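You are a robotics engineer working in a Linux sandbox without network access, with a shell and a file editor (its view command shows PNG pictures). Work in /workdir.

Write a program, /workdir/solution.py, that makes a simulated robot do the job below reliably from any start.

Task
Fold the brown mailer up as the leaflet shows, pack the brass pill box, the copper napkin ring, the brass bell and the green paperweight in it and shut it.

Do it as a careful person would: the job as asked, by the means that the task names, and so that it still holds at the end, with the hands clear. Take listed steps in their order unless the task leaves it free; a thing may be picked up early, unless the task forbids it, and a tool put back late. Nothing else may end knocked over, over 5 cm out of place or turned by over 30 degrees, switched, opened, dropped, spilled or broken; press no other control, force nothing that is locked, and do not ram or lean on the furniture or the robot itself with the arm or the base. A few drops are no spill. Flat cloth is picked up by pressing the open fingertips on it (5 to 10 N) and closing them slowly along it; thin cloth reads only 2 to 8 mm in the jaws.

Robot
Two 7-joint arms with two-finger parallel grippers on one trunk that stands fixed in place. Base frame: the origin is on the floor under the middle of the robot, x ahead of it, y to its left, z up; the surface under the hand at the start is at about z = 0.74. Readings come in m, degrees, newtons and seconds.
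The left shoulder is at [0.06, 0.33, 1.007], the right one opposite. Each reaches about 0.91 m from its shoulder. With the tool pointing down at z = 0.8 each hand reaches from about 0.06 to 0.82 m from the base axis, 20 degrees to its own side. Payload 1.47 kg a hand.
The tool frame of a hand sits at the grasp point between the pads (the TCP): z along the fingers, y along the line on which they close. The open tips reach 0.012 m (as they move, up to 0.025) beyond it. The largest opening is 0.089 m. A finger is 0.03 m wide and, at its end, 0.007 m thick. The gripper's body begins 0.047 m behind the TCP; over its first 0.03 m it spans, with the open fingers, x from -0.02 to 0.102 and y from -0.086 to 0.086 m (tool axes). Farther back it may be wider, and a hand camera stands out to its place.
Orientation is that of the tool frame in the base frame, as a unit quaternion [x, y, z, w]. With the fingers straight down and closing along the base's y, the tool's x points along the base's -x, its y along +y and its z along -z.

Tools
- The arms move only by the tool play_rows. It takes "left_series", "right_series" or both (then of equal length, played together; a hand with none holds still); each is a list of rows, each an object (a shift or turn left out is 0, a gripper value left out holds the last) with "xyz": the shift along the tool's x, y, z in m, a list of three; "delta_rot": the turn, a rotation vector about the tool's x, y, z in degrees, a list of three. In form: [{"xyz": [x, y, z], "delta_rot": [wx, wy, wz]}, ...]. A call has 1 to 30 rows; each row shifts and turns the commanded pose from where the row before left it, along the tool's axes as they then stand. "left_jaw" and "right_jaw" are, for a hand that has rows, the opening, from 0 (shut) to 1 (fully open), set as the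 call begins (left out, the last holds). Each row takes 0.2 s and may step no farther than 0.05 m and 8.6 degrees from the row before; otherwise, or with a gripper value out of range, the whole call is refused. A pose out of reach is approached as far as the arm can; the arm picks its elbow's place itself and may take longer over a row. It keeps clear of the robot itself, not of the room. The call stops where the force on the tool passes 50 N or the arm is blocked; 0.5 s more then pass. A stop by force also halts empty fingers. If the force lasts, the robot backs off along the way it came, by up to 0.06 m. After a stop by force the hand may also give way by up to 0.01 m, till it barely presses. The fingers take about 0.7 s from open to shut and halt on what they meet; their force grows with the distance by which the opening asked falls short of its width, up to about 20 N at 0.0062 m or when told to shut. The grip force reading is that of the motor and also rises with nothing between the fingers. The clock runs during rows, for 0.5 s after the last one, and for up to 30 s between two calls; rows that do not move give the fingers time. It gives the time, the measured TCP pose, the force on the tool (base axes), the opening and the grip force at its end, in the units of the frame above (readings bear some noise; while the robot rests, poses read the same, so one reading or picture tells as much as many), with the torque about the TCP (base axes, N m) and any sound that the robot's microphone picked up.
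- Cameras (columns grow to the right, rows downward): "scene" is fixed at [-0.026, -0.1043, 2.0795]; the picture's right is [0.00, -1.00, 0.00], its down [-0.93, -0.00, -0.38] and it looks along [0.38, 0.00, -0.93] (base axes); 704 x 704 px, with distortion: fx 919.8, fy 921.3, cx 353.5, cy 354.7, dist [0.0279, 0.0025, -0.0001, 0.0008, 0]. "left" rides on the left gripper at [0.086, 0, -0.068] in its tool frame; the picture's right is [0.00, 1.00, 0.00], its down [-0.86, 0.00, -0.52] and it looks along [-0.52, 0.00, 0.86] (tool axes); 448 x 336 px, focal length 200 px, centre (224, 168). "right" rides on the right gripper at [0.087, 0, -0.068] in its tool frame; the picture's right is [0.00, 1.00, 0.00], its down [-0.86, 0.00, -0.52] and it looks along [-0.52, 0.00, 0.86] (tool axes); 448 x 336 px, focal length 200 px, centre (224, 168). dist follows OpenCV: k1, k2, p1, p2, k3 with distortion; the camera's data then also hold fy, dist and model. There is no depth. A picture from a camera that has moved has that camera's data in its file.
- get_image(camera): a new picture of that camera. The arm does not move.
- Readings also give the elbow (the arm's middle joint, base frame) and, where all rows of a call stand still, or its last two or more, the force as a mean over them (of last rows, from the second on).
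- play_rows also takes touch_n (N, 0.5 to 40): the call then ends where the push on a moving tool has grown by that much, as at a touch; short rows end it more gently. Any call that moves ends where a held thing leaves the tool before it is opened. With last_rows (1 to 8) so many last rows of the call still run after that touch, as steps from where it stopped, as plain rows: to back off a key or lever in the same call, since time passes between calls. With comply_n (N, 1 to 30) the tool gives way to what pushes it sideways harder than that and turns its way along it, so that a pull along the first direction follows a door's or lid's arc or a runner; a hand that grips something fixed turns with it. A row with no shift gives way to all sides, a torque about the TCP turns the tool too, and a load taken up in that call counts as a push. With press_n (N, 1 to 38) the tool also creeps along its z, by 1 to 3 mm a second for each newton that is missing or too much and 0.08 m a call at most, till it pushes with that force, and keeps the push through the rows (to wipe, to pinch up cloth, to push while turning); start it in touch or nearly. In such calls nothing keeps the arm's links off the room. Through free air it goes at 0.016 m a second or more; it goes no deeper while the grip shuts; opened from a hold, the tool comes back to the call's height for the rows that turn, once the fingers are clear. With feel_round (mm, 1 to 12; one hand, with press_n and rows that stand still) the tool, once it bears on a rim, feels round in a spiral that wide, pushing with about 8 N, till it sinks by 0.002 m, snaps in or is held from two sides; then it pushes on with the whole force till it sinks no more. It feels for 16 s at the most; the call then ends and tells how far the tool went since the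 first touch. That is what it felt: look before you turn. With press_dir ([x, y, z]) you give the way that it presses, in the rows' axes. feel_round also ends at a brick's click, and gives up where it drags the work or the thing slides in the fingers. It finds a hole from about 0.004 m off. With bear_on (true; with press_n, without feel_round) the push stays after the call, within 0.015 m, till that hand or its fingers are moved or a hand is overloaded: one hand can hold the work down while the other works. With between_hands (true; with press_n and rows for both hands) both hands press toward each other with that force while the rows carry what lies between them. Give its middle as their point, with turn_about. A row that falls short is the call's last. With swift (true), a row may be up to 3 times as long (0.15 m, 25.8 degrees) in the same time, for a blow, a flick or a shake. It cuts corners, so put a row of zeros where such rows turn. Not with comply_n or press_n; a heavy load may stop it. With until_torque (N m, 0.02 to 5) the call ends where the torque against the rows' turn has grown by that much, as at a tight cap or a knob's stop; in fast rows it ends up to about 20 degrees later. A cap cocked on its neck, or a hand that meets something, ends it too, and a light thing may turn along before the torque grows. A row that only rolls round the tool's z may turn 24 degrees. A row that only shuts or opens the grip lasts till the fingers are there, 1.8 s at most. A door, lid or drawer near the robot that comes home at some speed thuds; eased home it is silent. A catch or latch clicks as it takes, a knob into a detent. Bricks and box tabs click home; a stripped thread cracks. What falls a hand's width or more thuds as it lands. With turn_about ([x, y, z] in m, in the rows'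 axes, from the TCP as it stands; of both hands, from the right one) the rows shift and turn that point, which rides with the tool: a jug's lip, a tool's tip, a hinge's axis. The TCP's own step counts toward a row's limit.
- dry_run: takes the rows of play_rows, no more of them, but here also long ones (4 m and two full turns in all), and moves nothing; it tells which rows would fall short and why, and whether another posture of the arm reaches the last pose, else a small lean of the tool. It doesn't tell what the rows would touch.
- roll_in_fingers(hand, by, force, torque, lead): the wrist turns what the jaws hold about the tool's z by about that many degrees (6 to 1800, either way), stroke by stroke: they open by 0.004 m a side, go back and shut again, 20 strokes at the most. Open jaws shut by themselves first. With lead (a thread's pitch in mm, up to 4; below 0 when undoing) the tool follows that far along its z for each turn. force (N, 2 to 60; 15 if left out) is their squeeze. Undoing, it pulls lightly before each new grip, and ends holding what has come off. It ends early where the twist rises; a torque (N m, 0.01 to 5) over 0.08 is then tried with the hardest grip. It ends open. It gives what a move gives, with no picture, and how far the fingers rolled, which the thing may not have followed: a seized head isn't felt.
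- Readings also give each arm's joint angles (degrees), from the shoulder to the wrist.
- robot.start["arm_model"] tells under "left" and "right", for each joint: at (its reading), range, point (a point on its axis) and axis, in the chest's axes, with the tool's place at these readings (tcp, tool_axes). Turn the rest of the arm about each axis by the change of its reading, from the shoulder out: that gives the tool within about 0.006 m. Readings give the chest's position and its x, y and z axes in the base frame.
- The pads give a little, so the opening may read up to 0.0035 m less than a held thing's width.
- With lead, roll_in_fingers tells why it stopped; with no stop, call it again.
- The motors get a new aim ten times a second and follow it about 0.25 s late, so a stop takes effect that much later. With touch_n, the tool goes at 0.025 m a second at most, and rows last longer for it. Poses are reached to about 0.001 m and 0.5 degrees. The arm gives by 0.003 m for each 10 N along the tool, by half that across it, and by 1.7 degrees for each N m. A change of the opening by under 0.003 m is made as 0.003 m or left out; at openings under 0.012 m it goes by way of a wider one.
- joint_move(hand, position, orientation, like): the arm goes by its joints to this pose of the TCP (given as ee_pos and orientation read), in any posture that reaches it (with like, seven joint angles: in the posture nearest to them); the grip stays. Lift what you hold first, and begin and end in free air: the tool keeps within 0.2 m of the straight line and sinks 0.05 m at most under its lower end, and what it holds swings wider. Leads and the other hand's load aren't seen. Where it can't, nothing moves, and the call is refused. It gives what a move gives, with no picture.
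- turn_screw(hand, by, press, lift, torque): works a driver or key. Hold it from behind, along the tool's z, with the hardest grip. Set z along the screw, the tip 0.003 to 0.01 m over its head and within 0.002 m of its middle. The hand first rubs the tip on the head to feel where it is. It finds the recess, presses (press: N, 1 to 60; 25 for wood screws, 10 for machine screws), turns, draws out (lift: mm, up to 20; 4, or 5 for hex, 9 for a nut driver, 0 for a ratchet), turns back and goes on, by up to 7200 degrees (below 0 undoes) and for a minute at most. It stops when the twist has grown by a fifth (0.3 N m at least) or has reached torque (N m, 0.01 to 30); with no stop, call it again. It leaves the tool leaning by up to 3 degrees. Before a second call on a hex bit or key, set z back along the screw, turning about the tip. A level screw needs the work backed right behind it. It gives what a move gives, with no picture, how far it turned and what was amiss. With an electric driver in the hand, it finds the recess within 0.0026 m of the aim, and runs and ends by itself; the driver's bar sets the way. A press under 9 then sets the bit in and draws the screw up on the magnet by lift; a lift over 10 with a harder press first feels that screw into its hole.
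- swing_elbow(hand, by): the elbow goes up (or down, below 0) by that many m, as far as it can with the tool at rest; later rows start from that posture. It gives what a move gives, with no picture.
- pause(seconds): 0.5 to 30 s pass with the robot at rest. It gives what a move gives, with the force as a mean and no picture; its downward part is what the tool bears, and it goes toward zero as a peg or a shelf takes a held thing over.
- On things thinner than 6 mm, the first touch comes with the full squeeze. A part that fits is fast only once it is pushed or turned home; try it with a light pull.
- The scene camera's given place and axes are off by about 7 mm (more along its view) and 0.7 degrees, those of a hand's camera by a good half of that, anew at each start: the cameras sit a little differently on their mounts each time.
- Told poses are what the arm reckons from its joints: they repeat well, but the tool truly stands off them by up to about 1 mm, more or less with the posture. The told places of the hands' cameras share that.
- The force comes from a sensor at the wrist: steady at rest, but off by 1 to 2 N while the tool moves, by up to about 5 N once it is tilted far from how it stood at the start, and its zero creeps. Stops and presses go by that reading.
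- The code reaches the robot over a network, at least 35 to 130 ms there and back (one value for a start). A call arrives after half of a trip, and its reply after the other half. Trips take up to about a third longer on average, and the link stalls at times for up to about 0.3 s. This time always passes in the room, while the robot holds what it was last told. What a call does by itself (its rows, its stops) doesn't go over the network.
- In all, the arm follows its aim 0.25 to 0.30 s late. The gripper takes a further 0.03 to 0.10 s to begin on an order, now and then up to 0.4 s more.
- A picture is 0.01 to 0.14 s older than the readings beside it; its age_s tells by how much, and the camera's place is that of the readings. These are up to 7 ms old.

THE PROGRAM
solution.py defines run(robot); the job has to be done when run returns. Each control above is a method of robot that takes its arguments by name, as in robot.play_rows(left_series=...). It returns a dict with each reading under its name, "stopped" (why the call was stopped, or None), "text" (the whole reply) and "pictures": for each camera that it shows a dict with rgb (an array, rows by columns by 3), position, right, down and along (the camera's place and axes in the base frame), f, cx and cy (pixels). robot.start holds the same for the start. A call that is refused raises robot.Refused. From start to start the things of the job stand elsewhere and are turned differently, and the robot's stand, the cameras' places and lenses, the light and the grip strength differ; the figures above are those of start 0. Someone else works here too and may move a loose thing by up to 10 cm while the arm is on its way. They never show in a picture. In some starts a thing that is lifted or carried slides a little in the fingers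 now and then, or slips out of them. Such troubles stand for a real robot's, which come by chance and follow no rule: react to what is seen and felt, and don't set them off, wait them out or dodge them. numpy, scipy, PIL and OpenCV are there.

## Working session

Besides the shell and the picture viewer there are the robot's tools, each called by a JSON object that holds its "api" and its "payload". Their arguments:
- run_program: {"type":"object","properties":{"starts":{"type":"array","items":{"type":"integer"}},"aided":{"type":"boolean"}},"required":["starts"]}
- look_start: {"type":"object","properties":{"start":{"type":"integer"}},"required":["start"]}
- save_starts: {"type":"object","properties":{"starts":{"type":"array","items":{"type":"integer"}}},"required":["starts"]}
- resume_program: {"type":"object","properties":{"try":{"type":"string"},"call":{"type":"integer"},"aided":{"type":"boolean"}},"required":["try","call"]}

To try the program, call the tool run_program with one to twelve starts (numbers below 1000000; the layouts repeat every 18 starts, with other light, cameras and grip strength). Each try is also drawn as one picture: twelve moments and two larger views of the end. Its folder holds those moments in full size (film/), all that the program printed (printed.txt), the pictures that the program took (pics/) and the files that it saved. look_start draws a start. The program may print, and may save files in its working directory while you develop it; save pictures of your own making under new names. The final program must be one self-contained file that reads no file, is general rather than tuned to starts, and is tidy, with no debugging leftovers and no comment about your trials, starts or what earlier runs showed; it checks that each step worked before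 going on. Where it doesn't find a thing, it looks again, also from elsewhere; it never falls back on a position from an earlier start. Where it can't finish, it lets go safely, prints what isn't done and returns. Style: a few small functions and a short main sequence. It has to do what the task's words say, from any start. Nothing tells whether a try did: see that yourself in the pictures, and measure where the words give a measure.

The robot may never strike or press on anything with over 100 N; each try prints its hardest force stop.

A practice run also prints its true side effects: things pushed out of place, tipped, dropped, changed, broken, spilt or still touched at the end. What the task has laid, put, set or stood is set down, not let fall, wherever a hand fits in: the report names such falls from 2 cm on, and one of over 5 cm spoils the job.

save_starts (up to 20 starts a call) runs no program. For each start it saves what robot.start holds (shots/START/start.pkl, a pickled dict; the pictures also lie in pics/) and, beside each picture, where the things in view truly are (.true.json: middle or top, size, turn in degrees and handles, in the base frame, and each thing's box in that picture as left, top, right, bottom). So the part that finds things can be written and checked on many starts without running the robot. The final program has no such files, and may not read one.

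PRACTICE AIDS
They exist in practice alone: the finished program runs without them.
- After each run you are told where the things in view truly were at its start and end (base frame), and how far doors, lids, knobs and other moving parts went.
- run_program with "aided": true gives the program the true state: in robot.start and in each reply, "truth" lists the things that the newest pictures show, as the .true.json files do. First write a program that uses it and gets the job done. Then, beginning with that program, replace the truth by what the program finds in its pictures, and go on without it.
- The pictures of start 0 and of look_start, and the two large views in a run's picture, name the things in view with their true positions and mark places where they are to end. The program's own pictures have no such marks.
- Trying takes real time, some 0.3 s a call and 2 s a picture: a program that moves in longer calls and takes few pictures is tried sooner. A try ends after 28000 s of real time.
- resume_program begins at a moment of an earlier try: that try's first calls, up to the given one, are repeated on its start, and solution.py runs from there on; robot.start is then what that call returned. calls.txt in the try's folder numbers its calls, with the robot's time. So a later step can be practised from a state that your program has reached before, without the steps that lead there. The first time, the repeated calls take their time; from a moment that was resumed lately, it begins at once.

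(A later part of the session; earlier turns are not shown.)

```bash
cd /workdir; cat src/d_fold.py
```

```text
# --------------------------------------------------------------------------------------- folding

def pin(hand, u, v, force, axis=lean(20), camera=OUT):
    """Hold the card down on the table with the shut fingertips."""
    hand.move(*[hand.at(u, v, w, axis, camera) for w in (90, 40, 16, 10, 4)], jaw=0)
    hand.bear(0.8 * force, force, force, force)


def unpin(hand):
    hand.move(raised(hand.measured(), 3), raised(hand.measured(), 90))


def on_wing(hand, lid, depth=31):
    """The grip on the bent wing, with the lid and the back wall raised together by an angle."""
    along, wing = np.array([0, cos(lid), sin(lid)]), max(0, 48 - 0.5 * lid)
    way = cos(wing) * OUT + sin(wing) * np.cross(OUT, along)
    return hand.at(*((82, 59, 1.5) + 129 * along + depth * way), way + along / 5, -along, CARD)


def on_front(hand, fold, depth=30, tilt=0, camera=OUT):
    """The grip on the front wall at a fold angle, with the floor tilted up about its back crease."""
    v = 59 - 118 * cos(tilt) - depth * cos(fold + tilt)
    w = 1.5 + 118 * sin(tilt) + depth * sin(fold + tilt)
    return hand.at(35, v, w, (0.35 * (camera is OUT), -cos(fold + tilt), sin(fold + tilt)), camera, CARD)


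def grab_front(hand):
    hand.jump(on_front(hand, 87, 130))
    hand.move(on_front(hand, 87, 80), on_front(hand, 87), jaw=64, step=15)
    hand.pinch("front wall")


def drop_front(hand):
    hand.move(on_front(hand, 87))
    hand.jaw(64)
    hand.move(on_front(hand, 87, 130))


def bring_back(cell):
    """Move the mailer to the working place if it is not there."""
    if not cell.mailer.folds["front"]:
        square_up(cell)
    elif norm(cell.mailer.origin - cell.bench) > 35 or abs(wrap(cell.mailer.yaw + 90)) > 8:
        hand = cell.left if cell.mailer.origin[1] > 0 else cell.right
        grab_front(hand)
        cell.mailer = Mailer(*cell.bench, -90).folded(cell.mailer.folds)
        hand.move(on_front(hand, 87), step=10)
        drop_front(hand)
        cell.locate(cell.mailer)


def pry_wing(cell):
    """Bend the left wing up by its edge, to have something to lift the lid by."""
    def edge(reach, angle=0, height=0):
        return cell.left.at(82 + reach * cos(angle), 188, reach * sin(angle) + height, lean(4), BACK, 70, OUT)

    cell.left.jump(edge(56, height=100))
    pin(cell.right, 40, 186, 28)
    cell.left.move(edge(56, height=25), edge(56, height=8), edge(55, height=-1.5), edge(48.5, height=-1.5), jaw=70)
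    cell.left.move(edge(42.5, height=-1.5), step=4)
    cell.left.move(*[edge(np.interp(angle, (0, 16, 34, 60), (42.5, 41.5, 42.5, 46.5)), angle) for angle in range(6, 67, 4)])
    cell.left.move(edge(57, 66), edge(68, height=70), step=20)
    unpin(cell.right)


def raise_walls(cell):
    """Crease the back wall by swinging the lid over, then the front wall, which that tips off the table."""
    left, right = cell.hands
    on_wall = partial(on_front, right, camera=IN)
    rest = cell.mailer.folds["back"]
    left.jump(on_wing(left, rest, 130))
    left.move(on_wing(left, rest, 70), on_wing(left, rest, 36), jaw=44)
    left.move(on_wing(left, rest), jaw=0)
    left.pinch("wing")
    right.jump(right.at(80, -45, 120, lean(55, -20)))
    pin(right, 79, -48, 28, lean(55, -20))
    left.move(*[on_wing(left, lid) for lid in range(8, 137, 8) if lid > rest])
    cell.peek()
    left.move(*[on_wing(left, lid) for lid in range(128, 63, -8)])
    unpin(right)
    right.jump(on_wall(0, 130, 54))
    left.move(*[on_wing(left, lid) for lid in range(58, 0, -8)])
    cell.peek()
    right.move(on_wall(0, 30, 54), jaw=WIDEST, step=15)
    right.pinch("front wall")
    left.jaw(24)
    left.move(on_wing(left, 0, 130))
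    right.move(*[on_wall(88 - 1.6 * tilt, 30, tilt) for tilt in range(50, -1, -5)])
    right.move(*[on_wall(fold) for fold in (*range(96, 137, 8), *range(128, 79, -8))])
    cell.bench = np.array([max(cell.bench[0], 500), 0, cell.bench[2]])
    cell.mailer = Mailer(*cell.bench, -90).folded(cell.mailer.folds)
    right.move(on_wall(80), step=15)
    right.jaw(40)
    right.move(on_wall(80, 130))


def fold_ears(hand):
    """Sweep the two ears of the hand's side in over the floor."""
    finger = partial(hand.at, axis=lean(42), camera=FRONT)
    hand.jump(finger(190, -105, 110))
    pin(hand.cell.other(hand), 20, 0, 20, lean(15))
    sweep = (128, 105, 10), (125, 55, 14), (112, 30, 26), (95, 25, 30), (70, 27, 30), (58, 30, 30), (55, 40, 26)
    for end in (-1, 1):
        hand.move(finger(165, 105 * end, 40), jaw=0)
        hand.move(*[finger(u, v * end, w) for u, v, w in sweep], step=15)
        hand.move(finger(100, 10 * end, 35), finger(165, 0, 40), step=20)
    hand.move(finger(190, -40, 120))
    unpin(hand.cell.other(hand))


def raise_side(hand):
    """Tip the mailer back to get a finger under the side flap, then crease the side wall."""
    holder = hand.cell.other(hand)

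    def pad(u, w, out=33):
        return hand.at(u, 0, w, lean(out), FRONT, 44, OUT)

    def arc(*stations):
        return [pad(93 + reach * cos(angle), reach * sin(angle), out) for angle, reach, out in stations]

    hand.jump(pad(250, 100))
    grab_front(holder)
    holder.move(*[raised(on_front(holder, 87), height) for height in (10, 20, 28)])
    hand.move(pad(245, 40), pad(235, 7), pad(203, 7), jaw=44, step=20)
    hand.cell.move({holder: [raised(on_front(holder, 87), -3.5)], hand: [pad(200, 10)]}, step=8)
    hand.move(*arc((15, 102, 33), (30, 95, 33), (50, 88, 30), (70, 80, 20), (90, 78, 8)), step=12)
    hand.move(*arc((70, 85, 20), (50, 95, 30), (35, 110, 35), (30, 135, 35)), pad(225, 110))
    drop_front(holder)


def clamp_ears(hand):
    """Draw the front and back walls upright by squeezing their ears together."""
    hand.move(hand.at(97, 0, 110, lean(5, -2), OUT, 88), hand.at(97, 0, 80, lean(5, -2), OUT, 88), jaw=88)
    for opening, w in (88, 62), (76, 58), (64, 55), (52, 51), (42, 48), (32, 44), (24, 40), (24, 35):
        part = (88 - opening) / 64
        hand.move(hand.at(97 - 25 * part ** 2, 3 * part, w, lean(5, -2 - 7 * part), OUT, opening), jaw=opening, step=6)


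def press_tabs(hand):
    """Squeeze the double wall so that its tabs meet their slots, and lean on it with the palm until they click."""
    cell, astride = hand.cell, hand.at(90, 25, 25, lean(0, -30), FRONT, 10)
    cell.heard = ""
    for _ in range(3):
        hand.move(*[astride] * 4, jaw=7.3)
        hand.shift(-9 * UP, step=3)
        for force in 15, 25, 33, 38, 42, 45, 47:
            hand.bear(min(force, 27) if "click" in cell.heard else force)
        if "click" in cell.heard:
            break
    hand.move(raised(hand.measured(), 3))
    hand.jaw(24)


def lock_side(hand):
    """Stand the side wall up, roll its inner wall over the ears and press the tabs home."""
    holder = hand.cell.other(hand)
    upright = hand.cell.mailer.folds["front"] > 78

    def inner_pad(u, w, out=20):
        return hand.at(u, 0, w, lean(out), FRONT, 40, IN)

    hand.jump(inner_pad(225, 110, 25))
    if upright:
        grab_front(holder)
        holder.shift(-3.5 * UP)
    else:
        clamp_ears(holder)
    if hand.cell.mailer.folds[hand.name + " inner"]:
        stations = [(93 + reach * cos(angle) - 37 * sin(angle), reach * sin(angle) + 37 * cos(angle), 90 - angle)
                    for angle, reach in ((38, 120), (38, 45), (55, 43), (72, 42), (90, 40))]
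    else:
        stations = [(215, 40, 25), *[(99 + 100 * cos(angle), 100 * sin(angle)) for angle in range(30, 91, 10)],
                    (85, 96, 15), (70, 85, 10), (62, 68, 5), (60, 55, 0), (58, 40, 0)]
    hand.move(*[inner_pad(*station) for station in stations], jaw=40, step=10)
    if not upright:
        holder.shift(13 * UP)
    hand.cell.peek()
    for v, w, opening, back in (10, 28, 36, -15), (25, 25, 28, -30), (25, 25, 18, -30):
        hand.move(hand.at(96, v, w, lean(0, back), FRONT, opening, OUT), jaw=opening, step=6)
    press_tabs(hand)
    hand.move(hand.at(90, 10, 50, lean(0, -15), FRONT), hand.at(90, 0, 85, UP, FRONT), hand.at(150, -50, 120, UP, FRONT))
    if upright:
        drop_front(holder)
    else:
        holder.jaw(40)
        holder.move(holder.at(90, -5, 90), holder.at(150, -40, 120))


def flatten_wing(hand):
    """Push the bent wing back, out of the side wall's way."""
    holder, finger = hand.cell.other(hand), partial(hand.at, axis=lean(20))
    hand.jump(finger(170, 0, 150))
    grab_front(holder)
    hand.move(finger(150, 15, 125), finger(116, 25, 125), jaw=0, step=15)
    hand.move(finger(116, 90, 125), finger(116, 30, 125), finger(200, 0, 135), step=15)
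    drop_front(holder)
```

```bash
cd /workdir; cat src/e_pack.py src/z_main.py; cat dev/debug.py dev/build.py; cat dev/L dev/S
```

```text
# -------------------------------------------------------------------------- packing and shutting

def pack_one(cell):
    """Carry the next ware over the side wall and set it down on a free quarter of the floor."""
    ware = min(cell.wares, key=lambda place: place[0])
    hand = cell.left if ware[1] > cell.mailer.origin[1] else cell.right
    slot = max(cell.slots, key=lambda place: (place[0] * hand.side, place[1]))
    u, v = slot[0] * hand.side, slot[1]
    grip_height = pick(hand, ware)

    def carried(u, v, w):
        return hand.at(u, v, w + grip_height, lean(0, -13), FRONT, hand.opening())

    hand.move(*hand.swing(carried(200, -30, 35)))
    hand.move(carried(140, -20, 72), carried(u, v / 2 - 5, 72), carried(u, v, 45))
    put(hand, carried(u, v, CARD))
    hand.move(carried(u, v / 2 - 5, 72), carried(150, -40, 130))
    cell.slots.remove(slot)
    cell.wares = [other for other in cell.wares if other is not ware]


def fold_wing(hand):
    """Sweep the wing forward, then squeeze it flat on the lid so that it stays folded in."""
    holder = hand.cell.other(hand)
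    on_flap = partial(holder.at, axis=lean(60), camera=UP, opening=CARD)

    def hook(fold, opening=50, away=0):
        u, v = 81.5 + 38 * cos(fold) + 2 * sin(fold), 61 - 38 * sin(fold) + 2 * cos(fold) + 6 * (fold < 90)
        return hand.at(u + away, v, 140, lean(60), UP, opening, FRONT, corner=15)

    holder.jump(on_flap(130, 61, 240))
    hand.jump(hook(-15, away=60))
    holder.move(on_flap(48, 61, 198), jaw=70, step=15)
    holder.pinch("tuck flap")
    hand.move(hand.aim, *[hook(fold) for fold in range(-15, 116, 10)], jaw=50, step=15)
    for fold in 130, 145, 160, 175, 150, 125:
        opening = 38 * sin(fold) + 4.5
        hand.move(hook(fold, opening), jaw=opening)
    hand.move(hook(100, opening), hook(100, opening, 90), step=15)
    holder.jaw(30)
    holder.move(on_flap(130, 61, 240))


def on_tuck(lid, fold, depth):
    """A point on the middle line of the tuck flap, with the lid open by an angle, and the way the flap points."""
    way = np.array([0, -cos(lid - fold), sin(lid - fold)])
    return (0, 59 - 114.6 * cos(lid), 59.5 + 114.6 * sin(lid)) + depth * way, way


def hold_wall(hand):
    """Hold the mailer down by the outer edge of a side wall, clear of the lid."""
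    fingers = partial(hand.at, axis=lean(25), opening=60)
    hand.jump(fingers(190, 0, 170))
    hand.move(fingers(125, 0, 100), fingers(102, 0, 66), fingers(102, 0, 60), fingers(102, 0, 55), jaw=60)
    hand.bear(14, 18)


def crease_tuck(hand):
    """Take the tuck flap by its end and bend it forward."""
    def grip(fold, away=0):
        point, way = on_tuck(89, fold, 24)
        axis = cos(25) * OUT + sin(25) * way
        return hand.at(*(point + 48 * OUT + away * axis), axis, -way, CARD)

    hand.jump(grip(0, 110))
    hold_wall(hand.cell.other(hand))
    hand.move(grip(0, 70), grip(0), jaw=40, step=20)
    hand.pinch("tuck flap")
    hand.move(*[grip(fold) for fold in (*range(8, 97, 8), *range(88, 47, -8))])
    hand.jaw(20)
    hand.move(grip(48, 110))
    unpin(hand.cell.other(hand))


def shut_lid(hand):
    """Bring the lid down between the fingers, steer the tuck flap behind the front wall and press it home."""
    def astride(lid, fold, tilt, opening, depth):
        point, way = on_tuck(lid, fold, depth)
        point += 1.5 * np.cross(way, OUT) + 0.3 * np.clip(lid - fold + 10, 0, 20) * BACK
        return hand.at(*point, lean(0, -tilt), OUT, opening, FRONT)

    hand.jump(hand.at(150, 20, 260, lean(20)))
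    hold_wall(hand.cell.other(hand))
    hand.move(raised(astride(89, 45, 0, 50, 38), 35), jaw=50)
    hand.move(*[astride(lid, fold, 0, 50, 38) for lid, fold in ((89, 45), (83, 55), (77, 66), (75, 80), (73, 95), (70, 110))], step=6)
    hand.cell.peek()
    for lid in 60, 50, 40, 30, 22:
        tilt = 30 - lid / 2
        opening = 33 / sin(lid + tilt)
        hand.move(astride(lid, 118, tilt, opening, 35), jaw=opening, step=12)
    hand.cell.peek()
    hand.move(astride(15, 112, 20, 52, 32), jaw=52, step=6)
    rear_pad = partial(hand.at, opening=72, pad=BACK)
    hand.move(rear_pad(0, 0, 76), jaw=72)
    hand.cell.peek()
    hand.move(rear_pad(0, -3, 70), rear_pad(0, -3, 62), step=3)
    hand.bear(9, 9)
    hand.cell.peek()
    hand.move(rear_pad(0, -3, 70), rear_pad(0, -3, 130), step=10)
    unpin(hand.cell.other(hand))


# --------------------------------------------------------------------------------- main sequence

def on_side(side, **folds):
    return {f"{side} {name.replace('_', ' ')}": angle for name, angle in folds.items()}


def plan(cell):
    """The steps, each with the angles at which the creases rest once it has worked."""
    left, right = cell.hands
    locked = dict(wall=90, top=90, inner=90, front_ear=90, back_ear=90)
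    return [("find the things", survey, cell, {}),
            ("make room", clear_space, cell, {}),
            ("square the blank up", square_up, cell, {}),
            ("bend a wing up", pry_wing, cell, on_side("left", wing=30)),
            ("raise the front and back walls", raise_walls, cell, {"front": 65, "back": 60}),
            ("fold the left ears in", fold_ears, left, on_side("left", front_ear=81, back_ear=81)),
            ("fold the right ears in", fold_ears, right, on_side("right", front_ear=81, back_ear=81)),
            ("raise the right wall", raise_side, right, on_side("right", wall=45)),
            ("lock the right wall", lock_side, right, {"front": 88, "back": 88, **on_side("right", **locked)}),
            ("flatten the wing", flatten_wing, left, on_side("left", wing=-3)),
            ("raise the left wall", raise_side, left, on_side("left", wall=45)),
            ("lock the left wall", lock_side, left, on_side("left", **locked)),
            *[(f"pack ware {number} of 4", pack_one, cell, {}) for number in (1, 2, 3, 4)],
            ("fold the left wing in", fold_wing, left, on_side("left", wing=92)),
            ("fold the right wing in", fold_wing, right, on_side("right", wing=92)),
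            ("crease the tuck flap", crease_tuck, left, {"tuck": 47}),
            ("shut the lid", shut_lid, left, {"lid": 90, "tuck": 90})]


def let_go(cell):
    """Set down what is carried, open the fingers and draw both hands back."""
    for hand in cell.hands:
        hand.aim = hand.measured()
        with suppress(Trouble):
            if hand.loaded:
                hand.shift(-150 * UP, touch=3)
        hand.loaded = False
        with suppress(Trouble):
            hand.shift(-2 * hand.aim.R[:, 2])
            hand.jaw(hand.opening() + 14)
            hand.shift(-70 * hand.aim.R[:, 2], step=20)
            hand.shift(max(0, cell.mailer.origin[2] + 200 - hand.aim.p[2]) * UP, step=20)


def outcomes(mailer, folds):
    """How a step may have left its creases: all folded, none, all but one, or all of them in part."""
    yield mailer.folded(folds)
    if folds:
        yield mailer
        yield mailer.folded({name: mailer.folds[name] or 0.55 * angle for name, angle in folds.items()})
    if len(folds) == 2:
        yield from (mailer.folded({name: angle}) for name, angle in folds.items())


def attempt(cell, step, subject, folds):
    """Do a step and see that it worked; try again if it did not."""
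    due = {name: angle - cell.mailer.folds[name] for name, angle in folds.items()}
    for again in range(4):
        try:
            if again and step is not survey:
                cell.list_wares(cell.look_around())
            if folds:
                clear_space(cell)
                bring_back(cell)
            step(subject)
            trouble = None
        except Trouble as error:
            trouble = error
            let_go(cell)
        cell.locate(*outcomes(cell.mailer, folds))
        short = [name for name in folds if abs(due[name]) > 15 and (folds[name] - cell.mailer.folds[name]) / due[name] > 0.35]
        if not (short if folds else trouble):
            return
        trouble = trouble or Trouble("not folded far enough: " + ", ".join(short))
        print(f"{step.__name__}: {trouble}")
    raise trouble


def run(robot):
    cell = Cell(robot)
    steps = plan(cell)
    for index, (_, step, subject, folds) in enumerate(steps):
        try:
            attempt(cell, step, subject, folds)
        except Trouble as trouble:
            let_go(cell)
            print(f"Stopped ({trouble}). Not done:", "; ".join(name for name, *_ in steps[index:]))
            return
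    print("The mailer is folded, packed and shut.")


# ======== DEBUG
import pickle, json, sys, traceback
np.set_printoptions(precision=1,suppress=True,linewidth=200)
_T={}; _N=[0]; _LOG=open('log.txt','w'); _SHOTS=[]
TN={'front':'front wall','back':'back wall','lid':'lid','tuck':'tuck flap'}
for _s in('left','right'):
    for a,b in (('front ear','front ear'),('back ear','back ear'),('wing','lid wing'),('wall','outer wall'),('top','wall top'),('inner','inner wall')): TN[f'{_s} {a}']=f'{_s} {b}'
AB=lambda n:''.join(x[0] for x in TN[n].split())
def log(*a): print(*a,file=_LOG,flush=True)
_call=Arms.call
def call(s,control,**a):
    _N[0]+=1
    st=[f for f in traceback.extract_stack() if f.name not in('call','play','move','both','jaw','shift','jump','<lambda>','pinch','bear','look','<listcomp>')][-1]
    try: r=_call(s,control,**a)
    except Trouble as e: log(_N[0],st.name,'REFUSED',e); raise
    for x in r.get('truth') or []:
        o=_T.get(x['name'])
        if o and not any(h.loaded for h in s.hands) and st.name not in('put','square_up','raise_walls') and (x['name']=='brown mailer' or 'mailer' not in x['name']) and norm(np.subtract(x['centre'],o['centre']))>.02:
            log('  MOVED',x['name'],np.array(o['centre'])*1000,'->',np.array(x['centre'])*1000,'tilt',x.get('tilt'),'t',o['clock'],s.reply['clock'])
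        _T[x['name']]=dict(x,clock=s.reply['clock'])
    if control=='get_image':
        _SHOTS.append((_N[0],st.name,a['camera'],r['pictures'][a['camera']],r.get('truth'))); return r
    o,R=s.mailer.frame(); out=[]
    for h in s.hands:
        if h.name+'_series' in a or a.get('hand')==h.name or norm(h.force())>6:
            m=h.measured(); tip=(R.T@(m.p+m.R[:,2]*tip_length(h.opening())-o))*h.mirror
            out.append('%s %s F%s op%.1f/%.0f J%s'%(h.name[0].upper(),tip,(R.T@h.force())*h.mirror,h.opening(),s.reply[h.name+'_grip_force'],np.round(s.reply[h.name+'_joint angles'][2:]).astype(int)))
    log(' ',_N[0],st.name,'jm' if control=='joint_move' else '',re.sub(r' +',' ',' | '.join(out)).replace('[ ','['),(r['stopped'] or '')[:75],r.get('heard') or '','REACH' if 'out of reach' in r['text'] else '')
    return r
Arms.call=call
def true_pose(t):
    return np.array(t['brown mailer']['centre'][:2])*1000,t['brown mailer']['yaw']
def report(s,est=True):
    m=s.mailer; fresh={n:_T['brown mailer '+t]['now'] for n,t in TN.items() if s.reply['clock']-_T.get('brown mailer '+t,{'clock':-99})['clock']<1.5}
    e=''
    if 'brown mailer' in _T: c,y=true_pose(_T); e='err %s %.1f tilt %s'%((m.frame()[1][:2,:2].T@(m.origin[:2]-c)),wrap(m.yaw-y),_T['brown mailer']['tilt'])
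    for side in('left','right'):
        a=[fresh.get(f'{side} {n}',0) for n in('wall','top','inner')]; q=np.cumsum(a)
        if q[2]>250 and not est and not 88<a[1]<92: e+=' %s tab u %.2f w %.2f'%(a,93.2+cos(q)@[58,7,59],1.5+sin(q)@[58,7,59])
    if est: e+=' q%d/%d'%s.quality
    log('  SEE' if est else '  PEEK',m.origin,'%.1f'%m.yaw,e,' '.join('%s=%s%s'%(AB(n),'%.0f/'%m.folds[n] if est else '','%.0f'%fresh[n] if n in fresh else '') for n in TN if (est and m.folds[n]) or abs(fresh.get(n,0))>1.5))
def peek(s):
    if _T and PEEK:
        for c in('left','right','scene'): s.call('get_image',camera=c)
        report(s,False)
Cell.peek=peek
_locate=Cell.locate
def locate(s,*a,**k):
    try: return _locate(s,*a,**k)
    finally: report(s)
Cell.locate=locate
_let_go=let_go
def let_go(c):
    log('  TROUBLE',sys.exc_info()[1]); c.peek(); _let_go(c)
def state(c,i):
    return dict(i=i,call=_N[0],mailer=c.mailer.numbers().tolist(),mounts=[h.mount.tolist() for h in c.hands],model=c.reply['arm_model'],wares=[w.tolist() for w in c.wares],slots=list(c.slots),bench=None if c.bench is None else c.bench.tolist())
def run(robot):
    c=Cell(robot); first=0; states=[]
    for x in robot.start.get('truth') or []: _T[x['name']]=dict(x,clock=-50)
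    if RESUME:
        first=RESUME['i']; _N[0]=RESUME['call']; c.mailer=Mailer(*RESUME['mailer']); c.wares=[np.array(w) for w in RESUME['wares']]; c.bench=np.array(RESUME['bench'])
        c.slots=[tuple(x) for x in RESUME.get('slots',c.slots)]
        c.reply.setdefault('arm_model',RESUME['model'])
        for h,m in zip(c.hands,RESUME['mounts']): h.mount=np.array(m)
    try:
        for i,(name,step,arg,folds) in list(enumerate(plan(c)))[first:LAST+1]:
            log('==',i,name,'call',_N[0],'t',c.reply['clock']); states.append(state(c,i))
            if 'attempt' in globals():
                attempt(c,step,arg,folds); continue
            step(arg)
            if folds is not None: c.locate(c.mailer,c.mailer.folded(folds))
        states.append(state(c,i+1)); print('ok up to',i,'t',c.reply['clock'])
    except Trouble as e: print('TROUBLE in',i,name,':',str(e)[:150]); log('TROUBLE',e); c.peek()
    finally:
        json.dump(states,open('states.json','w')); pickle.dump(_SHOTS,open('shots.pkl','wb'))
# usage: build.py LAST [rundir step] ; 'final' -> no debug
import sys,glob,json,os
src=''.join(open(f).read() for f in sorted(glob.glob('/workdir/src/*.py')))
if sys.argv[1]!='final':
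    st=None
    if len(sys.argv)>2:
        d=glob.glob(f'/workdir/runs/{sys.argv[2]}*')[0]; st=[s for s in json.load(open(d+'/states.json')) if s['i']==int(sys.argv[3])][0]; print(os.path.basename(d),'call',st['call'])
    src+=f'\nLAST={sys.argv[1]}; PEEK={os.environ.get("PEEK",1)}; RESUME={st}\n'+open('/workdir/dev/debug.py').read()
else: src=''.join(l for l in src.splitlines(True) if '.peek()' not in l)
open('/workdir/solution.py','w').write(src); compile(src,'s','exec')
#!/bin/bash
# usage: L run [from-step]
d=$(ls -d /workdir/runs/$1* | head -1)
sed -n "/^== ${2:-}/,\$p" $d/log.txt | grep -v "look_from" | cut -c1-200
#!/bin/bash
for d in /workdir/runs/$1*; do echo "##### $(basename $d)"; sed -n "/^== ${2:-}/,\$p" $d/log.txt | grep "^==\|SEE\|PEEK\|TROUBLE\|click\|thud\|REACH\|REFUSED\|passed\|blocked\|left the\|MOVED" | sed 's/ [lr][a-z]*=\(8[789]\|9[012]\)\(\/\(8[789]\|9[012]\)\?\)\?\b\/\?//g' | cut -c1-170; done
```

```bash
cd /workdir; dev/L 081_start4 2 | head -60
```

```text
== 2 square the blank up call 85 t 122.6
  86 square_up  L [27.7 116.6 3.2] F[2. 2.8 7.1] op0.0/22 J[-4 135 2 29 123] | R [28.6 -87.1 3.5] F[-1.9 -0.6 5.9] op0.0/22 J[-9 116 7 36 111]   
  87 square_up  L [-71.6 102.6 3.1] F[3. 2.9 7.8] op0.0/22 J[-5 118 4 36 114] | R [-83.9 -41.7 3.6] F[2.3 -2.6 6.7] op0.0/22 J[-8 139 4 28 122]   
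  88 square_up  L [-71.3 102.7 100.5] F[0.2 -0.3 0. ] op0.0/23 J[-6 115 2 50 116] | R [-85.4 -40.4 100. ] F[-0. -0.1 -0.1] op0.0/23 J[-9 136 0 45 125]   
  SEE [482.6 -18.9 740. ] -10.4 err [0.4 1.2] 0.6 tilt 0 q1533/1616 
  94 square_up  L [69.9 93.6 3. ] F[2.6 0.7 6.9] op0.0/22 J[-4 134 2 29 122] | R [71.4 -62.6 3.6] F[-1.5 -1.3 5.8] op0.0/22 J[-10 113 8 38 110]   
  95 square_up  L [-14.7 115.2 3.2] F[4.5 2.1 8.2] op0.0/22 J[-5 118 4 36 115] | R [-60.5 -82.9 3.5] F[3.1 -2.5 8. ] op0.0/22 J[-10 139 5 28 121]   
  96 square_up  L [-14. 114.9 99.5] F[0.5 -0.5 -0.6] op0.0/22 J[-6 115 2 49 116] | R [-62.3 -82.7 99.3] F[-0.1 -0.1 0.1] op0.0/23 J[-10 136 0 44 124]   
  SEE [484.4 -19.6 740. ] -38.5 err [0.  0.6] 0.5 tilt 0 q1574/1670 
  102 square_up  L [98.9 50.9 3.2] F[3.3 -0.3 6.8] op0.0/22 J[-5 132 3 30 121] | R [99.7 -19.8 3.5] F[-0.9 -1.6 5.8] op0.0/22 J[-9 111 7 39 110]   
  103 square_up  L [44.1 107.5 3.3] F[4.3 -1.6 8.1] op0.0/22 J[-6 118 4 36 115] | R [-17.6 -102.2 3.6] F[3.3 1.5 6.4] op0.0/22 J[-9 139 4 28 122]   
  104 square_up  L [44.3 107.1 99.1] F[0.3 -0.4 -0.6] op0.0/23 J[-7 115 2 49 116] | R [-19.3 -103.2 99.5] F[-0. 0.2 0.3] op0.0/23 J[-9 136 0 44 125]   
  SEE [476.7 -15.3 740. ] -67.6 err [-0.8  0. ] 0.4 tilt 0 q1541/1673 
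  110 square_up  L [104.6 27.3 3.2] F[1.9 -2.2 6.1] op0.0/22 J[-6 129 4 32 118] | R [104.8 3.8 3.5] F[-0.2 -0.2 5.6] op0.0/22 J[-8 119 6 35 111]   
  111 square_up  L [103.6 56.3 3.3] F[1.9 -4. 6.8] op0.0/22 J[-6 125 5 34 115] | R [62.5 -71.2 3.4] F[2.4 2.5 6.2] op0.0/22 J[-8 136 4 29 118]   
  112 square_up  L [104.2 57.6 100.4] F[0.4 -0.5 0. ] op0.0/20 J[-7 122 2 48 116] | R [61.8 -73.8 100. ] F[-0.3 0. 0.1] op0.0/22 J[-9 133 0 45 121]   
  SEE [479.3  -6.8 740. ] -72.7 err [-0.2  0.3] 0.3 tilt 0 q1564/1693 
  118 square_up  L [105.2 25.3 3.2] F[2.1 -1.3 5.4] op0.0/22 J[-8 128 5 32 115] | R [105.2 6.1 3.4] F[1.2 -3.5 7.5] op0.0/22 J[-9 120 7 35 111]   
  119 square_up  L [103.7 36.2 3.3] F[2.4 -3.7 7.4] op0.0/22 J[-8 126 6 33 114] | R [80. -65.2 3.4] F[1.7 3.1 6.3] op0.0/22 J[-9 135 5 29 118]   
  120 square_up  L [105.2 36.4 99.6] F[-0.3 -0.3 0.1] op0.0/23 J[-10 124 2 47 116] | R [79.7 -67.2 99.7] F[-0.3 0.2 -0.1] op0.0/19 J[-10 132 1 45 121]   
  SEE [481.6  -5.  740. ] -73.5 err [0.2 0.6] 0.5 tilt 0 q1550/1686 
  126 square_up  L [104.9 24.7 3.3] F[2.2 -2.4 6.7] op0.0/22 J[-7 128 5 32 115] | R [104.9 7.2 3.7] F[0.6 -2.3 6.6] op0.0/22 J[-9 119 7 36 111]   
  127 square_up  L [103.9 30.6 3.3] F[2.4 -3.6 6.7] op0.0/22 J[-7 127 5 32 114] | R [82.5 -66.4 3.4] F[1. 3.5 6.4] op0.0/22 J[-9 135 5 29 117]   
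  128 square_up  L [104.2 30.9 99.9] F[-0. -0.3 -0.1] op0.0/22 J[-8 124 2 47 117] | R [82. -69. 99.6] F[-0.3 -0. 0.4] op0.0/19 J[-10 132 1 45 120]   
  SEE [482.4  -3.8 740. ] -74.2 err [-0.1  0.5] -0.2 tilt 0 q1560/1695 
  134 square_up  L [105. 24.5 3.2] F[2.5 -1.8 6.3] op0.0/22 J[-8 127 6 32 114] | R [104.4 7.6 3.4] F[0.1 -2.8 6.5] op0.0/22 J[-9 119 7 36 112]   
  135 square_up  L [103.8 27.5 3.2] F[3.1 -3. 6.7] op0.0/22 J[-8 127 6 33 114] | R [84.6 -65.3 3.7] F[1.7 3.5 6.2] op0.0/22 J[-9 134 5 29 117]   
  136 square_up  L [104.6 27.4 99.3] F[0.4 -0.8 0.1] op0.0/22 J[-10 124 2 47 117] | R [84.9 -68. 100.5] F[-0.6 0.2 0.2] op0.0/23 J[-10 132 1 45 120]   
  SEE [482.7  -4.2 740. ] -74.4 err [ 0.2 -0.4] 0.6 tilt 0 q1518/1648 
  142 square_up  L [104.8 24.3 3.2] F[1.3 -1.1 5.4] op0.0/22 J[-7 127 5 32 115] | R [105.4 7.4 3.7] F[0.6 -3.3 7.4] op0.0/22 J[-9 119 7 36 111]   
  143 square_up  L [104.3 27. 3.4] F[3. -2.9 7.1] op0.0/22 J[-7 127 5 32 115] | R [84.9 -65.1 3.7] F[0.9 3.4 6.5] op0.0/19 J[-9 134 5 29 117]   
  144 square_up  L [105.5 26.3 99. ] F[0. -0.1 0. ] op0.0/23 J[-8 124 2 47 117] | R [84.4 -68. 99.8] F[-0.6 -0. 0.2] op0.0/19 J[-10 132 1 45 120]   
  SEE [482.1  -3.7 740. ] -74.9 err [-0.2  0.1] 0.1 tilt 0 q1532/1670 
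  150 square_up  L [105.1 24.3 3.3] F[1.8 -2. 5.7] op0.0/21 J[-6 127 4 32 116] | R [105.5 7.9 3.4] F[1.2 -1.8 6.9] op0.0/22 J[-10 120 7 35 111]   
  151 square_up  L [104.2 26.1 3.2] F[2.2 -2.8 6.4] op0.0/22 J[-6 127 4 32 116] | R [86.5 -63.3 3.5] F[0.8 3.3 6.3] op0.0/22 J[-10 134 6 29 116]   
  152 square_up  L [104.9 25.7 100.5] F[0.1 0.1 -0.2] op0.0/20 J[-7 124 2 47 117] | R [85.9 -65.3 100.2] F[-0.2 0.1 0.3] op0.0/22 J[-11 131 1 45 120]   
  SEE [482.3  -3.7 740. ] -75.2 err [-0.2  0.4] -0.2 tilt 0 q1541/1673 
  158 square_up  L [104.9 23.5 3.2] F[2. -2.4 6.4] op0.0/22 J[-7 128 5 32 115] | R [104.9 7.4 3.5] F[0.4 -2.8 7. ] op0.0/22 J[-10 120 7 35 111]   
  159 square_up  L [104.5 25.3 3.3] F[2.5 -3.2 6.8] op0.0/22 J[-7 127 5 32 114] | R [87. -63.2 3.5] F[1.3 2.8 5.9] op0.0/22 J[-10 134 5 29 117]   
  160 square_up  L [104.7 24.4 99.9] F[-0.1 -0.2 -0.4] op0.0/23 J[-8 124 2 47 117] | R [86.2 -65.4 100.6] F[-0.3 -0. 0.4] op0.0/22 J[-11 132 1 45 120]   
  SEE [482.5  -3.6 740. ] -75.2 err [-0.3  0.5] -0.2 tilt 0 q1552/1696 
  166 square_up  L [105.3 23.5 3.1] F[1.8 -2.5 6.7] op0.0/22 J[-6 128 4 32 115] | R [105.2 7.9 3.7] F[1.4 -2.5 6.5] op0.0/22 J[-10 119 7 36 111]   
  167 square_up  L [104.6 24.5 3.4] F[3. -3.1 7.2] op0.0/22 J[-6 127 4 32 115] | R [86.7 -63. 3.7] F[0.8 3.4 6.2] op0.0/22 J[-10 134 5 29 117]   
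  168 square_up  L [104.7 24.3 99.7] F[-0.1 -0.9 0.5] op0.0/23 J[-7 124 2 47 117] | R [86.1 -64.8 100. ] F[-0.6 0.2 0.4] op0.0/23 J[-11 131 1 45 120]   
  SEE [481.8  -4.  740. ] -75.6 err [-0.1 -0.2] 0.4 tilt 0 q1561/1695 
  174 square_up  L [104.5 23.9 3.1] F[1.4 -1. 5.5] op0.0/22 J[-8 127 5 32 115] | R [105. 8.2 3.4] F[0.7 -3.1 7.8] op0.0/22 J[-10 120 7 36 111]   
  175 square_up  L [105.1 24.6 3.3] F[2.9 -2.9 6.7] op0.0/22 J[-8 127 5 32 115] | R [87.5 -60.8 3.5] F[1.3 3.2 6. ] op0.0/22 J[-10 134 5 30 117]   
  176 square_up  L [105.3 24.3 100.2] F[0. -0.4 -0.6] op0.0/23 J[-9 124 2 47 117] | R [87.2 -64.1 99.4] F[-0.3 -0.3 -0.1] op0.0/22 J[-11 131 1 45 120]   
  SEE [481.   -3.3 740. ] -75.9 err [-0.7  0.2] 0.1 tilt 0 q1537/1673 
  TROUBLE the blank does not slide to the working place
  PEEK [481.   -3.3 740. ] -75.9 err [-0.7  0.2] 0.1 tilt 0 
  185 let_go  L [201.4 -10. 224.4] F[0.1 -0.3 -0.7] op88.9/0 J[-11 132 -3 64 113]   
  186 let_go  L [201.4 -10.1 224.2] F[0.1 -0.1 -0.5] op88.9/0 J[-11 132 -3 64 113]   
  187 let_go  L [201.8 -9.8 293.8] F[0. -0.6 -0.4] op88.9/0 J[-10 122 -3 76 113]   
  188 let_go  L [201.8 -9.8 294.1] F[-0.1 -0.7 -0.2] op88.9/0 J[-10 122 -3 76 113]   
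  189 let_go  R [166.9 -103.2 224. ] F[-0.2 -0. 0. ] op88.9/0 J[-14 132 -4 64 114]   
  190 let_go  R [166.9 -103.2 224. ] F[-0.2 -0. 0.1] op88.9/0 J[-14 132 -4 64 114]   
  191 let_go  R [166.6 -103.2 293.7] F[-0.4 -0.1 0. ] op88.9/0 J[-12 122 -4 76 114]   
  192 let_go  R [166.5 -103.1 293.5] F[-0.3 -0. 0. ] op88.9/0 J[-12 122 -4 76 114]   
  SEE [481.3  -3.4 740. ] -75.9 err [-0.5  0.4] 0.1 tilt 0 q1556/1694 
```

```bash
cd /workdir; grep -h "MOVED" runs/081*/log.txt | cut -c1-200; for s in 1 9 16; do echo "### $s"; dev/L 081_start$s 2 | sed '/^== 3/,$d'; done
```

```text
  MOVED brown mailer [505.  -5. 742.] -> [504.  -5. 769.] tilt 0 t 425.8 427.1
  MOVED brown mailer [505.  -5. 769.] -> [506.  -4. 742.] tilt 0 t 429.3 430.7
  MOVED brass bell [ 720. -236.  756.] -> [ 699. -290.  756.] tilt 0 t 142.3 146.6
  MOVED brass bell [ 698. -292.  757.] -> [ 686. -323.  756.] tilt 0 t 146.6 147.7
  MOVED brown mailer [528.  -7. 742.] -> [528.  -7. 770.] tilt 0 t 528.4 529.6
  MOVED brown mailer [528.  -7. 770.] -> [529.  -7. 742.] tilt 0 t 531.8 533.2
  MOVED green paperweight [ 314. -187.  749.] -> [ 352. -232.  749.] tilt 0 t 59.6 61.6
  MOVED leaflet [ 852. -198.  873.] -> [ 862. -229.  873.] tilt 0 t 100.6 1075.2
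  MOVED brown mailer [506.  -9. 742.] -> [507.  -9. 770.] tilt 0 t 1111.7 1113.0
  MOVED brown mailer [507.  -9. 770.] -> [507.  -8. 742.] tilt 0 t 1115.2 1116.7
  MOVED brown mailer [510.   2. 742.] -> [510.   2. 769.] tilt 0 t 420.4 421.6
  MOVED brown mailer [510.   3. 769.] -> [511.   3. 742.] tilt 0 t 423.8 425.2
### 1
== 2 square the blank up call 98 t 146.0
  99 square_up  L [105.4 12.8 3. ] F[2. -3.6 7.6] op0.0/22 J[-3 123 2 34 122] | R [106.4 18.1 3. ] F[1.5 -2.1 5.9] op0.0/21 J[-8 137 4 28 110]   
  100 square_up  L [160.5 -14.6 2.9] F[-2.3 0.2 5.5] op0.0/23 J[-4 134 2 29 118] | R [47.1 13.8 3. ] F[4.1 -0.5 9.4] op0.0/22 J[-6 131 3 31 118]   
  101 square_up  L [162.8 -16.6 100. ] F[0.4 -0.1 -0.4] op0.0/22 J[-5 132 0 45 119] | R [47.1 13.2 99.7] F[0.3 -0.4 -0.1] op0.0/18 J[-7 128 1 46 120]   
  SEE [439.2  -1.2 740. ] -91.1 err [0.2 0.2] -0.1 tilt 0 q1668/1791 
  SEE [439.1  -1.1 740. ] -91.1 err [0.1 0.1] -0.1 tilt 0 q1720/1845 
### 9
== 2 square the blank up call 75 t 99.4
  76 square_up  L [105.7 16.2 2.9] F[0. -1.5 4.4] op0.0/22 J[-9 122 6 34 108] | R [105.5 14.8 3.2] F[1.2 -1.9 5.6] op0.0/22 J[-7 116 5 37 116]   
  77 square_up  L [69.2 -43.5 2.8] F[1.7 1.4 6.2] op0.0/22 J[-8 131 5 31 116] | R [141.1 -45.8 2.9] F[-1.4 1.7 4.9] op0.0/22 J[-8 132 4 30 116]   
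  78 square_up  L [69.6 -44.5 99.2] F[-0.3 -0.2 -0.6] op0.0/22 J[-9 128 1 46 119] | R [143.2 -47.6 100.1] F[0.3 0.1 0.1] op0.0/23 J[-9 130 1 46 118]   
  SEE [460.2   1.4 740. ] -91.9 err [-0.4 -0.8] 0.1 tilt 0 q1607/1718 
  SEE [459.8   1.7 740. ] -91.9 err [-0.6 -1.2] 0.1 tilt 0 q1622/1734 
### 16
== 2 square the blank up call 132 t 185.7
  133 square_up  L [-25. 117.5 2.1] F[0. 0.3 2.1] op0.0/22 J[-6 85 6 50 113] | R [-24.4 -87.6 2.8] F[-1.5 -0.2 4.8] op0.0/22 J[-8 98 7 44 102]   
  134 square_up  L [61.5 225. 2.5] F[-0.9 -0.7 3.7] op0.0/22 J[-8 123 6 34 109] | R [-111.6 19.9 2.9] F[1.7 -2.6 6.1] op0.0/22 J[-7 117 6 36 115]   
  135 square_up  L [61.8 226. 99.6] F[0. 0.4 -0.4] op0.0/21 J[-9 120 3 48 111] | R [-112.2 20.2 100. ] F[-0. -0.1 0.4] op0.0/22 J[-9 114 3 50 117]   
  SEE [547.  -0. 740.] 15.3 err [-0.9  0.2] -0.7 tilt 0 q970/1132 
  141 square_up  L [30. 116.5 2.5] F[2. 2.2 5.5] op0.0/22 J[-6 125 4 33 115] | R [30.4 -86.4 3. ] F[-0.9 -0.4 3.7] op0.0/21 J[-6 97 5 45 112]   
  142 square_up  L [-62.7 94.4 2.4] F[1.3 2.6 5.5] op0.0/22 J[-6 104 6 42 109] | R [-91.5 -52.6 2.9] F[2. -3. 5.7] op0.0/22 J[-6 125 4 33 119]   
  143 square_up  L [-61.6 94.2 99.3] F[-0.2 0.4 -1. ] op0.0/23 J[-8 102 4 54 110] | R [-92.9 -51.8 100.1] F[-0.3 -0. -0.1] op0.0/22 J[-7 122 2 48 120]   
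  SEE [551.5  -0.2 740. ] -6.2 err [-0.6  0.7] -0.2 tilt 0 q1268/1333 
  149 square_up  L [64. 98.4 2.4] F[1.3 0.8 3.9] op0.0/22 J[-5 124 4 34 115] | R [65. -68.1 2.8] F[-1.5 -1.3 4.3] op0.0/22 J[-8 94 7 46 111]   
  150 square_up  L [-17.9 110.1 2.1] F[2.7 1.7 5.3] op0.0/22 J[-5 105 4 41 110] | R [-72.8 -82.3 2.9] F[2.7 -1.9 6.2] op0.0/22 J[-8 126 5 33 118]   
  151 square_up  L [-17.5 109.1 99.6] F[0. 0.2 -0.2] op0.0/23 J[-6 102 3 54 111] | R [-73.1 -81.9 100.1] F[0.2 -0.3 -0.1] op0.0/23 J[-9 123 2 47 121]   
  SEE [555.4  -2.5 740. ] -28.7 err [-0.8  0.2] 0.3 tilt 0 q1163/1242 
  157 square_up  L [91.2 67.1 2.3] F[1.6 0.3 4.2] op0.0/22 J[-4 121 3 34 115] | R [92.5 -37.3 2.9] F[-0.3 -1.3 3.4] op0.0/22 J[-10 92 9 47 109]   
  158 square_up  L [32.1 108.7 2.3] F[2.7 1.2 5. ] op0.0/22 J[-4 105 4 41 111] | R [-40.9 -104.8 3. ] F[2.6 -0.6 6. ] op0.0/22 J[-10 126 7 33 117]   
  159 square_up  L [31.4 107.6 99.1] F[-0.6 0.4 0.1] op0.0/23 J[-5 102 3 53 111] | R [-42.2 -104.3 99.3] F[0.3 0.1 -0.5] op0.0/23 J[-12 123 3 47 120]   
  SEE [538.6   1.9 740. ] -58.0 err [0.4 0.5] -0.0 tilt 0 q1199/1281 
  165 square_up  L [102.7 32.7 2.5] F[1.2 -0.3 4.2] op0.0/22 J[-3 121 2 35 115] | R [104.7 -1.9 2.9] F[0.1 -2.4 5.1] op0.0/22 J[-11 100 10 44 108]   
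  166 square_up  L [81. 83.6 2.3] F[1.6 -1.1 4.9] op0.0/22 J[-4 109 3 40 111] | R [42.4 -88.5 3. ] F[2.3 1.8 5. ] op0.0/22 J[-12 123 8 34 115]   
  167 square_up  L [80.9 83.3 99.1] F[-0. 0.2 -0.8] op0.0/22 J[-4 106 2 52 112] | R [42.2 -89.4 100.4] F[0.4 0. -0.3] op0.0/21 J[-14 120 4 48 118]   
  SEE [533.2   9.7 740. ] -72.2 err [0.3 0.1] -0.2 tilt 0 q1256/1364 
  173 square_up  L [104.3 25.3 2.5] F[1.1 -1. 3.5] op0.0/22 J[-6 119 5 36 111] | R [105.6 5.7 2.9] F[0.8 -2.3 4.6] op0.0/22 J[-6 105 5 41 112]   
  174 square_up  L [98.8 49.4 2.5] F[1.4 -1.8 5.5] op0.0/22 J[-6 113 5 38 110] | R [83.4 -57.6 3. ] F[1.7 2. 5.6] op0.0/22 J[-6 120 4 35 116]   
  175 square_up  L [99.7 48.7 99.8] F[-0. 0.1 -0.3] op0.0/23 J[-8 111 3 51 111] | R [83.4 -58.3 99.9] F[0.3 -0.4 -0.2] op0.0/23 J[-8 118 2 49 117]   
  SEE [529.4  13.5 740. ] -81.1 err [ 0.4 -0.6] -0.1 tilt 0 q1307/1397 
  181 square_up  L [104.9 20.8 2.3] F[1.9 -0.7 4.4] op0.0/22 J[-6 118 4 36 111] | R [106.3 10.7 3. ] F[1.4 -0.7 4.3] op0.0/22 J[-7 109 5 40 112]   
  182 square_up  L [103.8 24.9 2.6] F[1.5 -1.6 4.9] op0.0/22 J[-6 116 4 36 111] | R [99.7 -29.5 2.9] F[1.4 2.3 4.1] op0.0/23 J[-7 118 5 36 114]   
  183 square_up  L [104.4 24.5 99.2] F[0.1 0.2 -0.4] op0.0/23 J[-7 114 3 50 112] | R [99.9 -30.4 100.6] F[0.3 -0.1 0. ] op0.0/23 J[-8 115 2 50 116]   
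  SEE [525.9  13.9 740. ] -84.4 err [ 0.1 -0.1] -0.4 tilt 0 q1275/1367 
  SEE [525.8  14.2 740. ] -84.4 err [-0.2 -0.2] -0.4 tilt 0 q1313/1416 
```

```bash
cd /workdir; dev/L 081_start4 1 | sed '/^== 2/,$d' | cut -c1-130 | tail -32; python3 - <<'E'
import pickle,json
S=pickle.load(open('runs/081_start4/shots.pkl','rb'))
last=None
for n,name,cam,pic,tr in S:
    for x in tr or []:
        if x['name']=='leaflet' and (last is None or x['centre']!=last['centre']): print(n,name,cam,x); last=x
st=json.load(open('runs/081_start4/states.json'))
for s in st[:5]: print(s['i'],s['call'],[round(v) for v in s['mailer'][:4]],[[round(v) for v in w] for w in s['wares']],s['bench'])
E
ls runs/081_start4 runs/081_start4/film
```

```text
  44 pick jm R [-104.2 -254.7 219.6] F[0. 0. 0.1] op29.7/0 J[-11 130 -4 66 -87]   
  45 sight  R [-143.2 -147.2 162.2] F[0.4 -0.2 0.6] op88.4/0 J[-11 146 -5 54 -140]   
  MOVED green paperweight [ 314. -187.  749.] -> [ 352. -232.  749.] tilt 0 t 59.6 61.6
  47 pick  R [-207.2 -107.1 54.6] F[0.3 0.1 0.2] op76.3/0 J[6 172 -18 24 -114]   
  49 pick  R [-206.8 -107.1 77.2] F[0.2 0.1 0.1] op76.3/0 J[4 171 -16 30 -117]   
  50 sight  R [-145.7 -144.1 161.9] F[0.2 0.1 0.6] op88.4/0 J[-12 147 -5 54 -139]   
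  52 sight  R [-122.2 -229.1 161.4] F[0.1 0.3 0. ] op88.4/0 J[-18 142 -6 54 -138]   
  54 pick  R [-175.5 -173.9 54.7] F[0. 0. 0.3] op76.3/0 J[-2 167 -26 24 -109]   
  56 pick  R [-174.4 -175. 14.3] F[0.1 0.3 0.3] op76.3/0 J[1 166 -40 14 -98]   
  57 pick  R [-174.7 -175. 14.3] F[0.2 0.3 0.1] op76.3/0 J[1 166 -40 14 -98]   
  58 pick  R [-173.6 -176.1 7.7] F[0.2 0.2 0.3] op44.0/28 J[1 166 -40 14 -98]   
  59 pick  R [-174.4 -175.8 47.6] F[0.2 -0.1 -0.3] op44.0/27 J[-1 167 -26 24 -110]   
  60 clear_space  R [-195.5 -283.6 48.4] F[0.1 0.5 -0.5] op44.0/28 J[-9 167 -30 25 -106]   
  61 put  R [-195.4 -283.1 33.3] F[0.2 0.2 -0.5] op44.0/28 J[-8 167 -33 21 -104]   
  62 put  R [-195.3 -283.3 7.8] F[0.1 -0.2 0.1] op44.0/27 J[-6 166 -42 15 -96] stopped in row 1 (right hand): the force on the too
  63 put  R [-195.3 -283.2 8.7] F[0.1 0.1 0.4] op50.8/0 J[-6 166 -42 15 -96]   
  64 put  R [-195.4 -282.4 59.4] F[0.1 0.2 0.1] op50.8/0 J[-9 167 -29 27 -107]   
  65 clear_space  R [-196.6 -282.9 159.3] F[0. 0. 0.5] op50.8/0 J[-9 160 -21 51 -115]   
  66 pick jm L [-61.7 321.2 231.9] F[0.6 -0.1 -0.1] op88.9/0 J[-14 130 -4 66 -86]   
  67 sight  L [-265.9 108.8 162.1] F[-0.1 -0.6 0. ] op88.9/0 J[-10 62 7 74 -47]   
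  69 pick  L [-280.2 45.9 55.6] F[0.3 -0.1 0. ] op75.9/0 J[2 72 -19 48 -120]   
  71 pick  L [-279.9 45.9 15.5] F[0.4 -0.1 0.3] op75.9/0 J[1 72 -20 44 -119]   
  72 pick  L [-280. 45.8 15.1] F[0.4 0.1 0.1] op75.9/0 J[1 72 -20 44 -119]   
  73 pick  L [-281.9 46.1 8.8] F[0.3 -0.3 0. ] op43.6/27 J[2 72 -20 44 -119]   
  74 pick  L [-281.1 45.9 47.2] F[0.2 -0.1 -0.6] op43.6/28 J[2 72 -20 48 -120]   
  75 clear_space  L [-286. 310.2 47.6] F[0.2 -0. -0.6] op43.6/28 J[-3 104 -14 37 -122]   
  76 put  L [-286.3 310.5 33.1] F[0.4 -0.2 -0.6] op43.6/28 J[-3 104 -14 35 -122]   
  77 put  L [-286.1 310.3 9.1] F[0.3 0.3 -0.5] op43.6/27 J[-3 104 -14 32 -121] stopped in row 1 (left hand): the force on the tool
  78 put  L [-286. 310.1 10.1] F[0.4 0.1 0.1] op50.4/0 J[-4 104 -14 32 -120]   
  79 put  L [-285.2 311.5 59.1] F[0.7 -0.1 -0.6] op50.4/0 J[-2 104 -14 38 -122]   
  80 clear_space  L [-286. 311.2 160.2] F[0.8 -0.1 0.2] op50.8/0 J[-1 99 -12 51 -125]   
  SEE [479.1 -26.1 740. ] 16.0 err [0.3 0.9] 0.0 tilt 0 q1541/1645 
70 pick left {'name': 'leaflet', 'centre': [0.852, -0.198, 0.873], 'size': [0.42, 0.193, 0.265], 'yaw': -89.0, 'tilt': 0, 'foot_top_z': [0.74, 1.005]}
968 peek scene {'name': 'leaflet', 'centre': [0.862, -0.229, 0.873], 'size': [0.42, 0.193, 0.265], 'yaw': -87.0, 'tilt': 0, 'foot_top_z': [0.74, 1.005]}
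0 0 [500, 0, 740, -90] [] None
1 25 [479, -26, 740, 16] [[488, -245, 740], [315, -188, 740], [412, 371, 740], [741, 93, 740]] [450.0, 0.0, 740.0]
2 85 [479, -26, 740, 16] [[488, -366, 740], [370, -352, 740], [412, 371, 740], [668, 352, 740]] [450.0, 0.0, 740.0]
3 566 [463, -2, 740, -85] [[493, -363, 740], [371, -354, 740], [413, 370, 740], [671, 355, 740]] [450.0, 0.0, 740.0]
4 582 [464, -2, 740, -85] [[493, -363, 740], [371, -354, 740], [413, 370, 740], [671, 355, 740]] [450.0, 0.0, 740.0]
runs/081_start4:
calls.txt
film
film.png
log.txt
pics
printed.txt
shots.pkl
solution.py
states.json

runs/081_start4/film:
00_0s.png
01_46s.png
02_126s.png
03_203s.png
04_311s.png
05_472s.png
06_700s.png
07_842s.png
08_999s.png
09_1149s.png
10_1469s.png
11_1486s.png
```

```bash
cd /workdir; python3 - <<'E'
from PIL import Image
import glob
fs=sorted(glob.glob('runs/081_start4/film/*.png'))
ims=[Image.open(f).convert('RGB') for f in fs]
print(ims[0].size)
w,h=ims[0].size
s=400/w
M=Image.new('RGB',(1600,int(h*s)*3))
for i,im in enumerate(ims): M.paste(im.resize((400,int(h*s))),((i%4)*400,(i//4)*int(h*s)))
M.save('/tmp/m.png')
E
grep "^==" runs/081_start4/log.txt | head -9
```

```text
(640, 400)
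== 0 find the things call 0 t 0.0
== 1 make room call 25 t 27.1
== 2 square the blank up call 85 t 122.6
== 3 bend a wing up call 566 t 792.1
== 4 raise the front and back walls call 582 t 820.4
== 5 fold the left ears in call 617 t 879.2
== 6 fold the right ears in call 636 t 912.2
== 7 raise the right wall call 655 t 944.3
== 8 lock the right wall call 672 t 974.1
```

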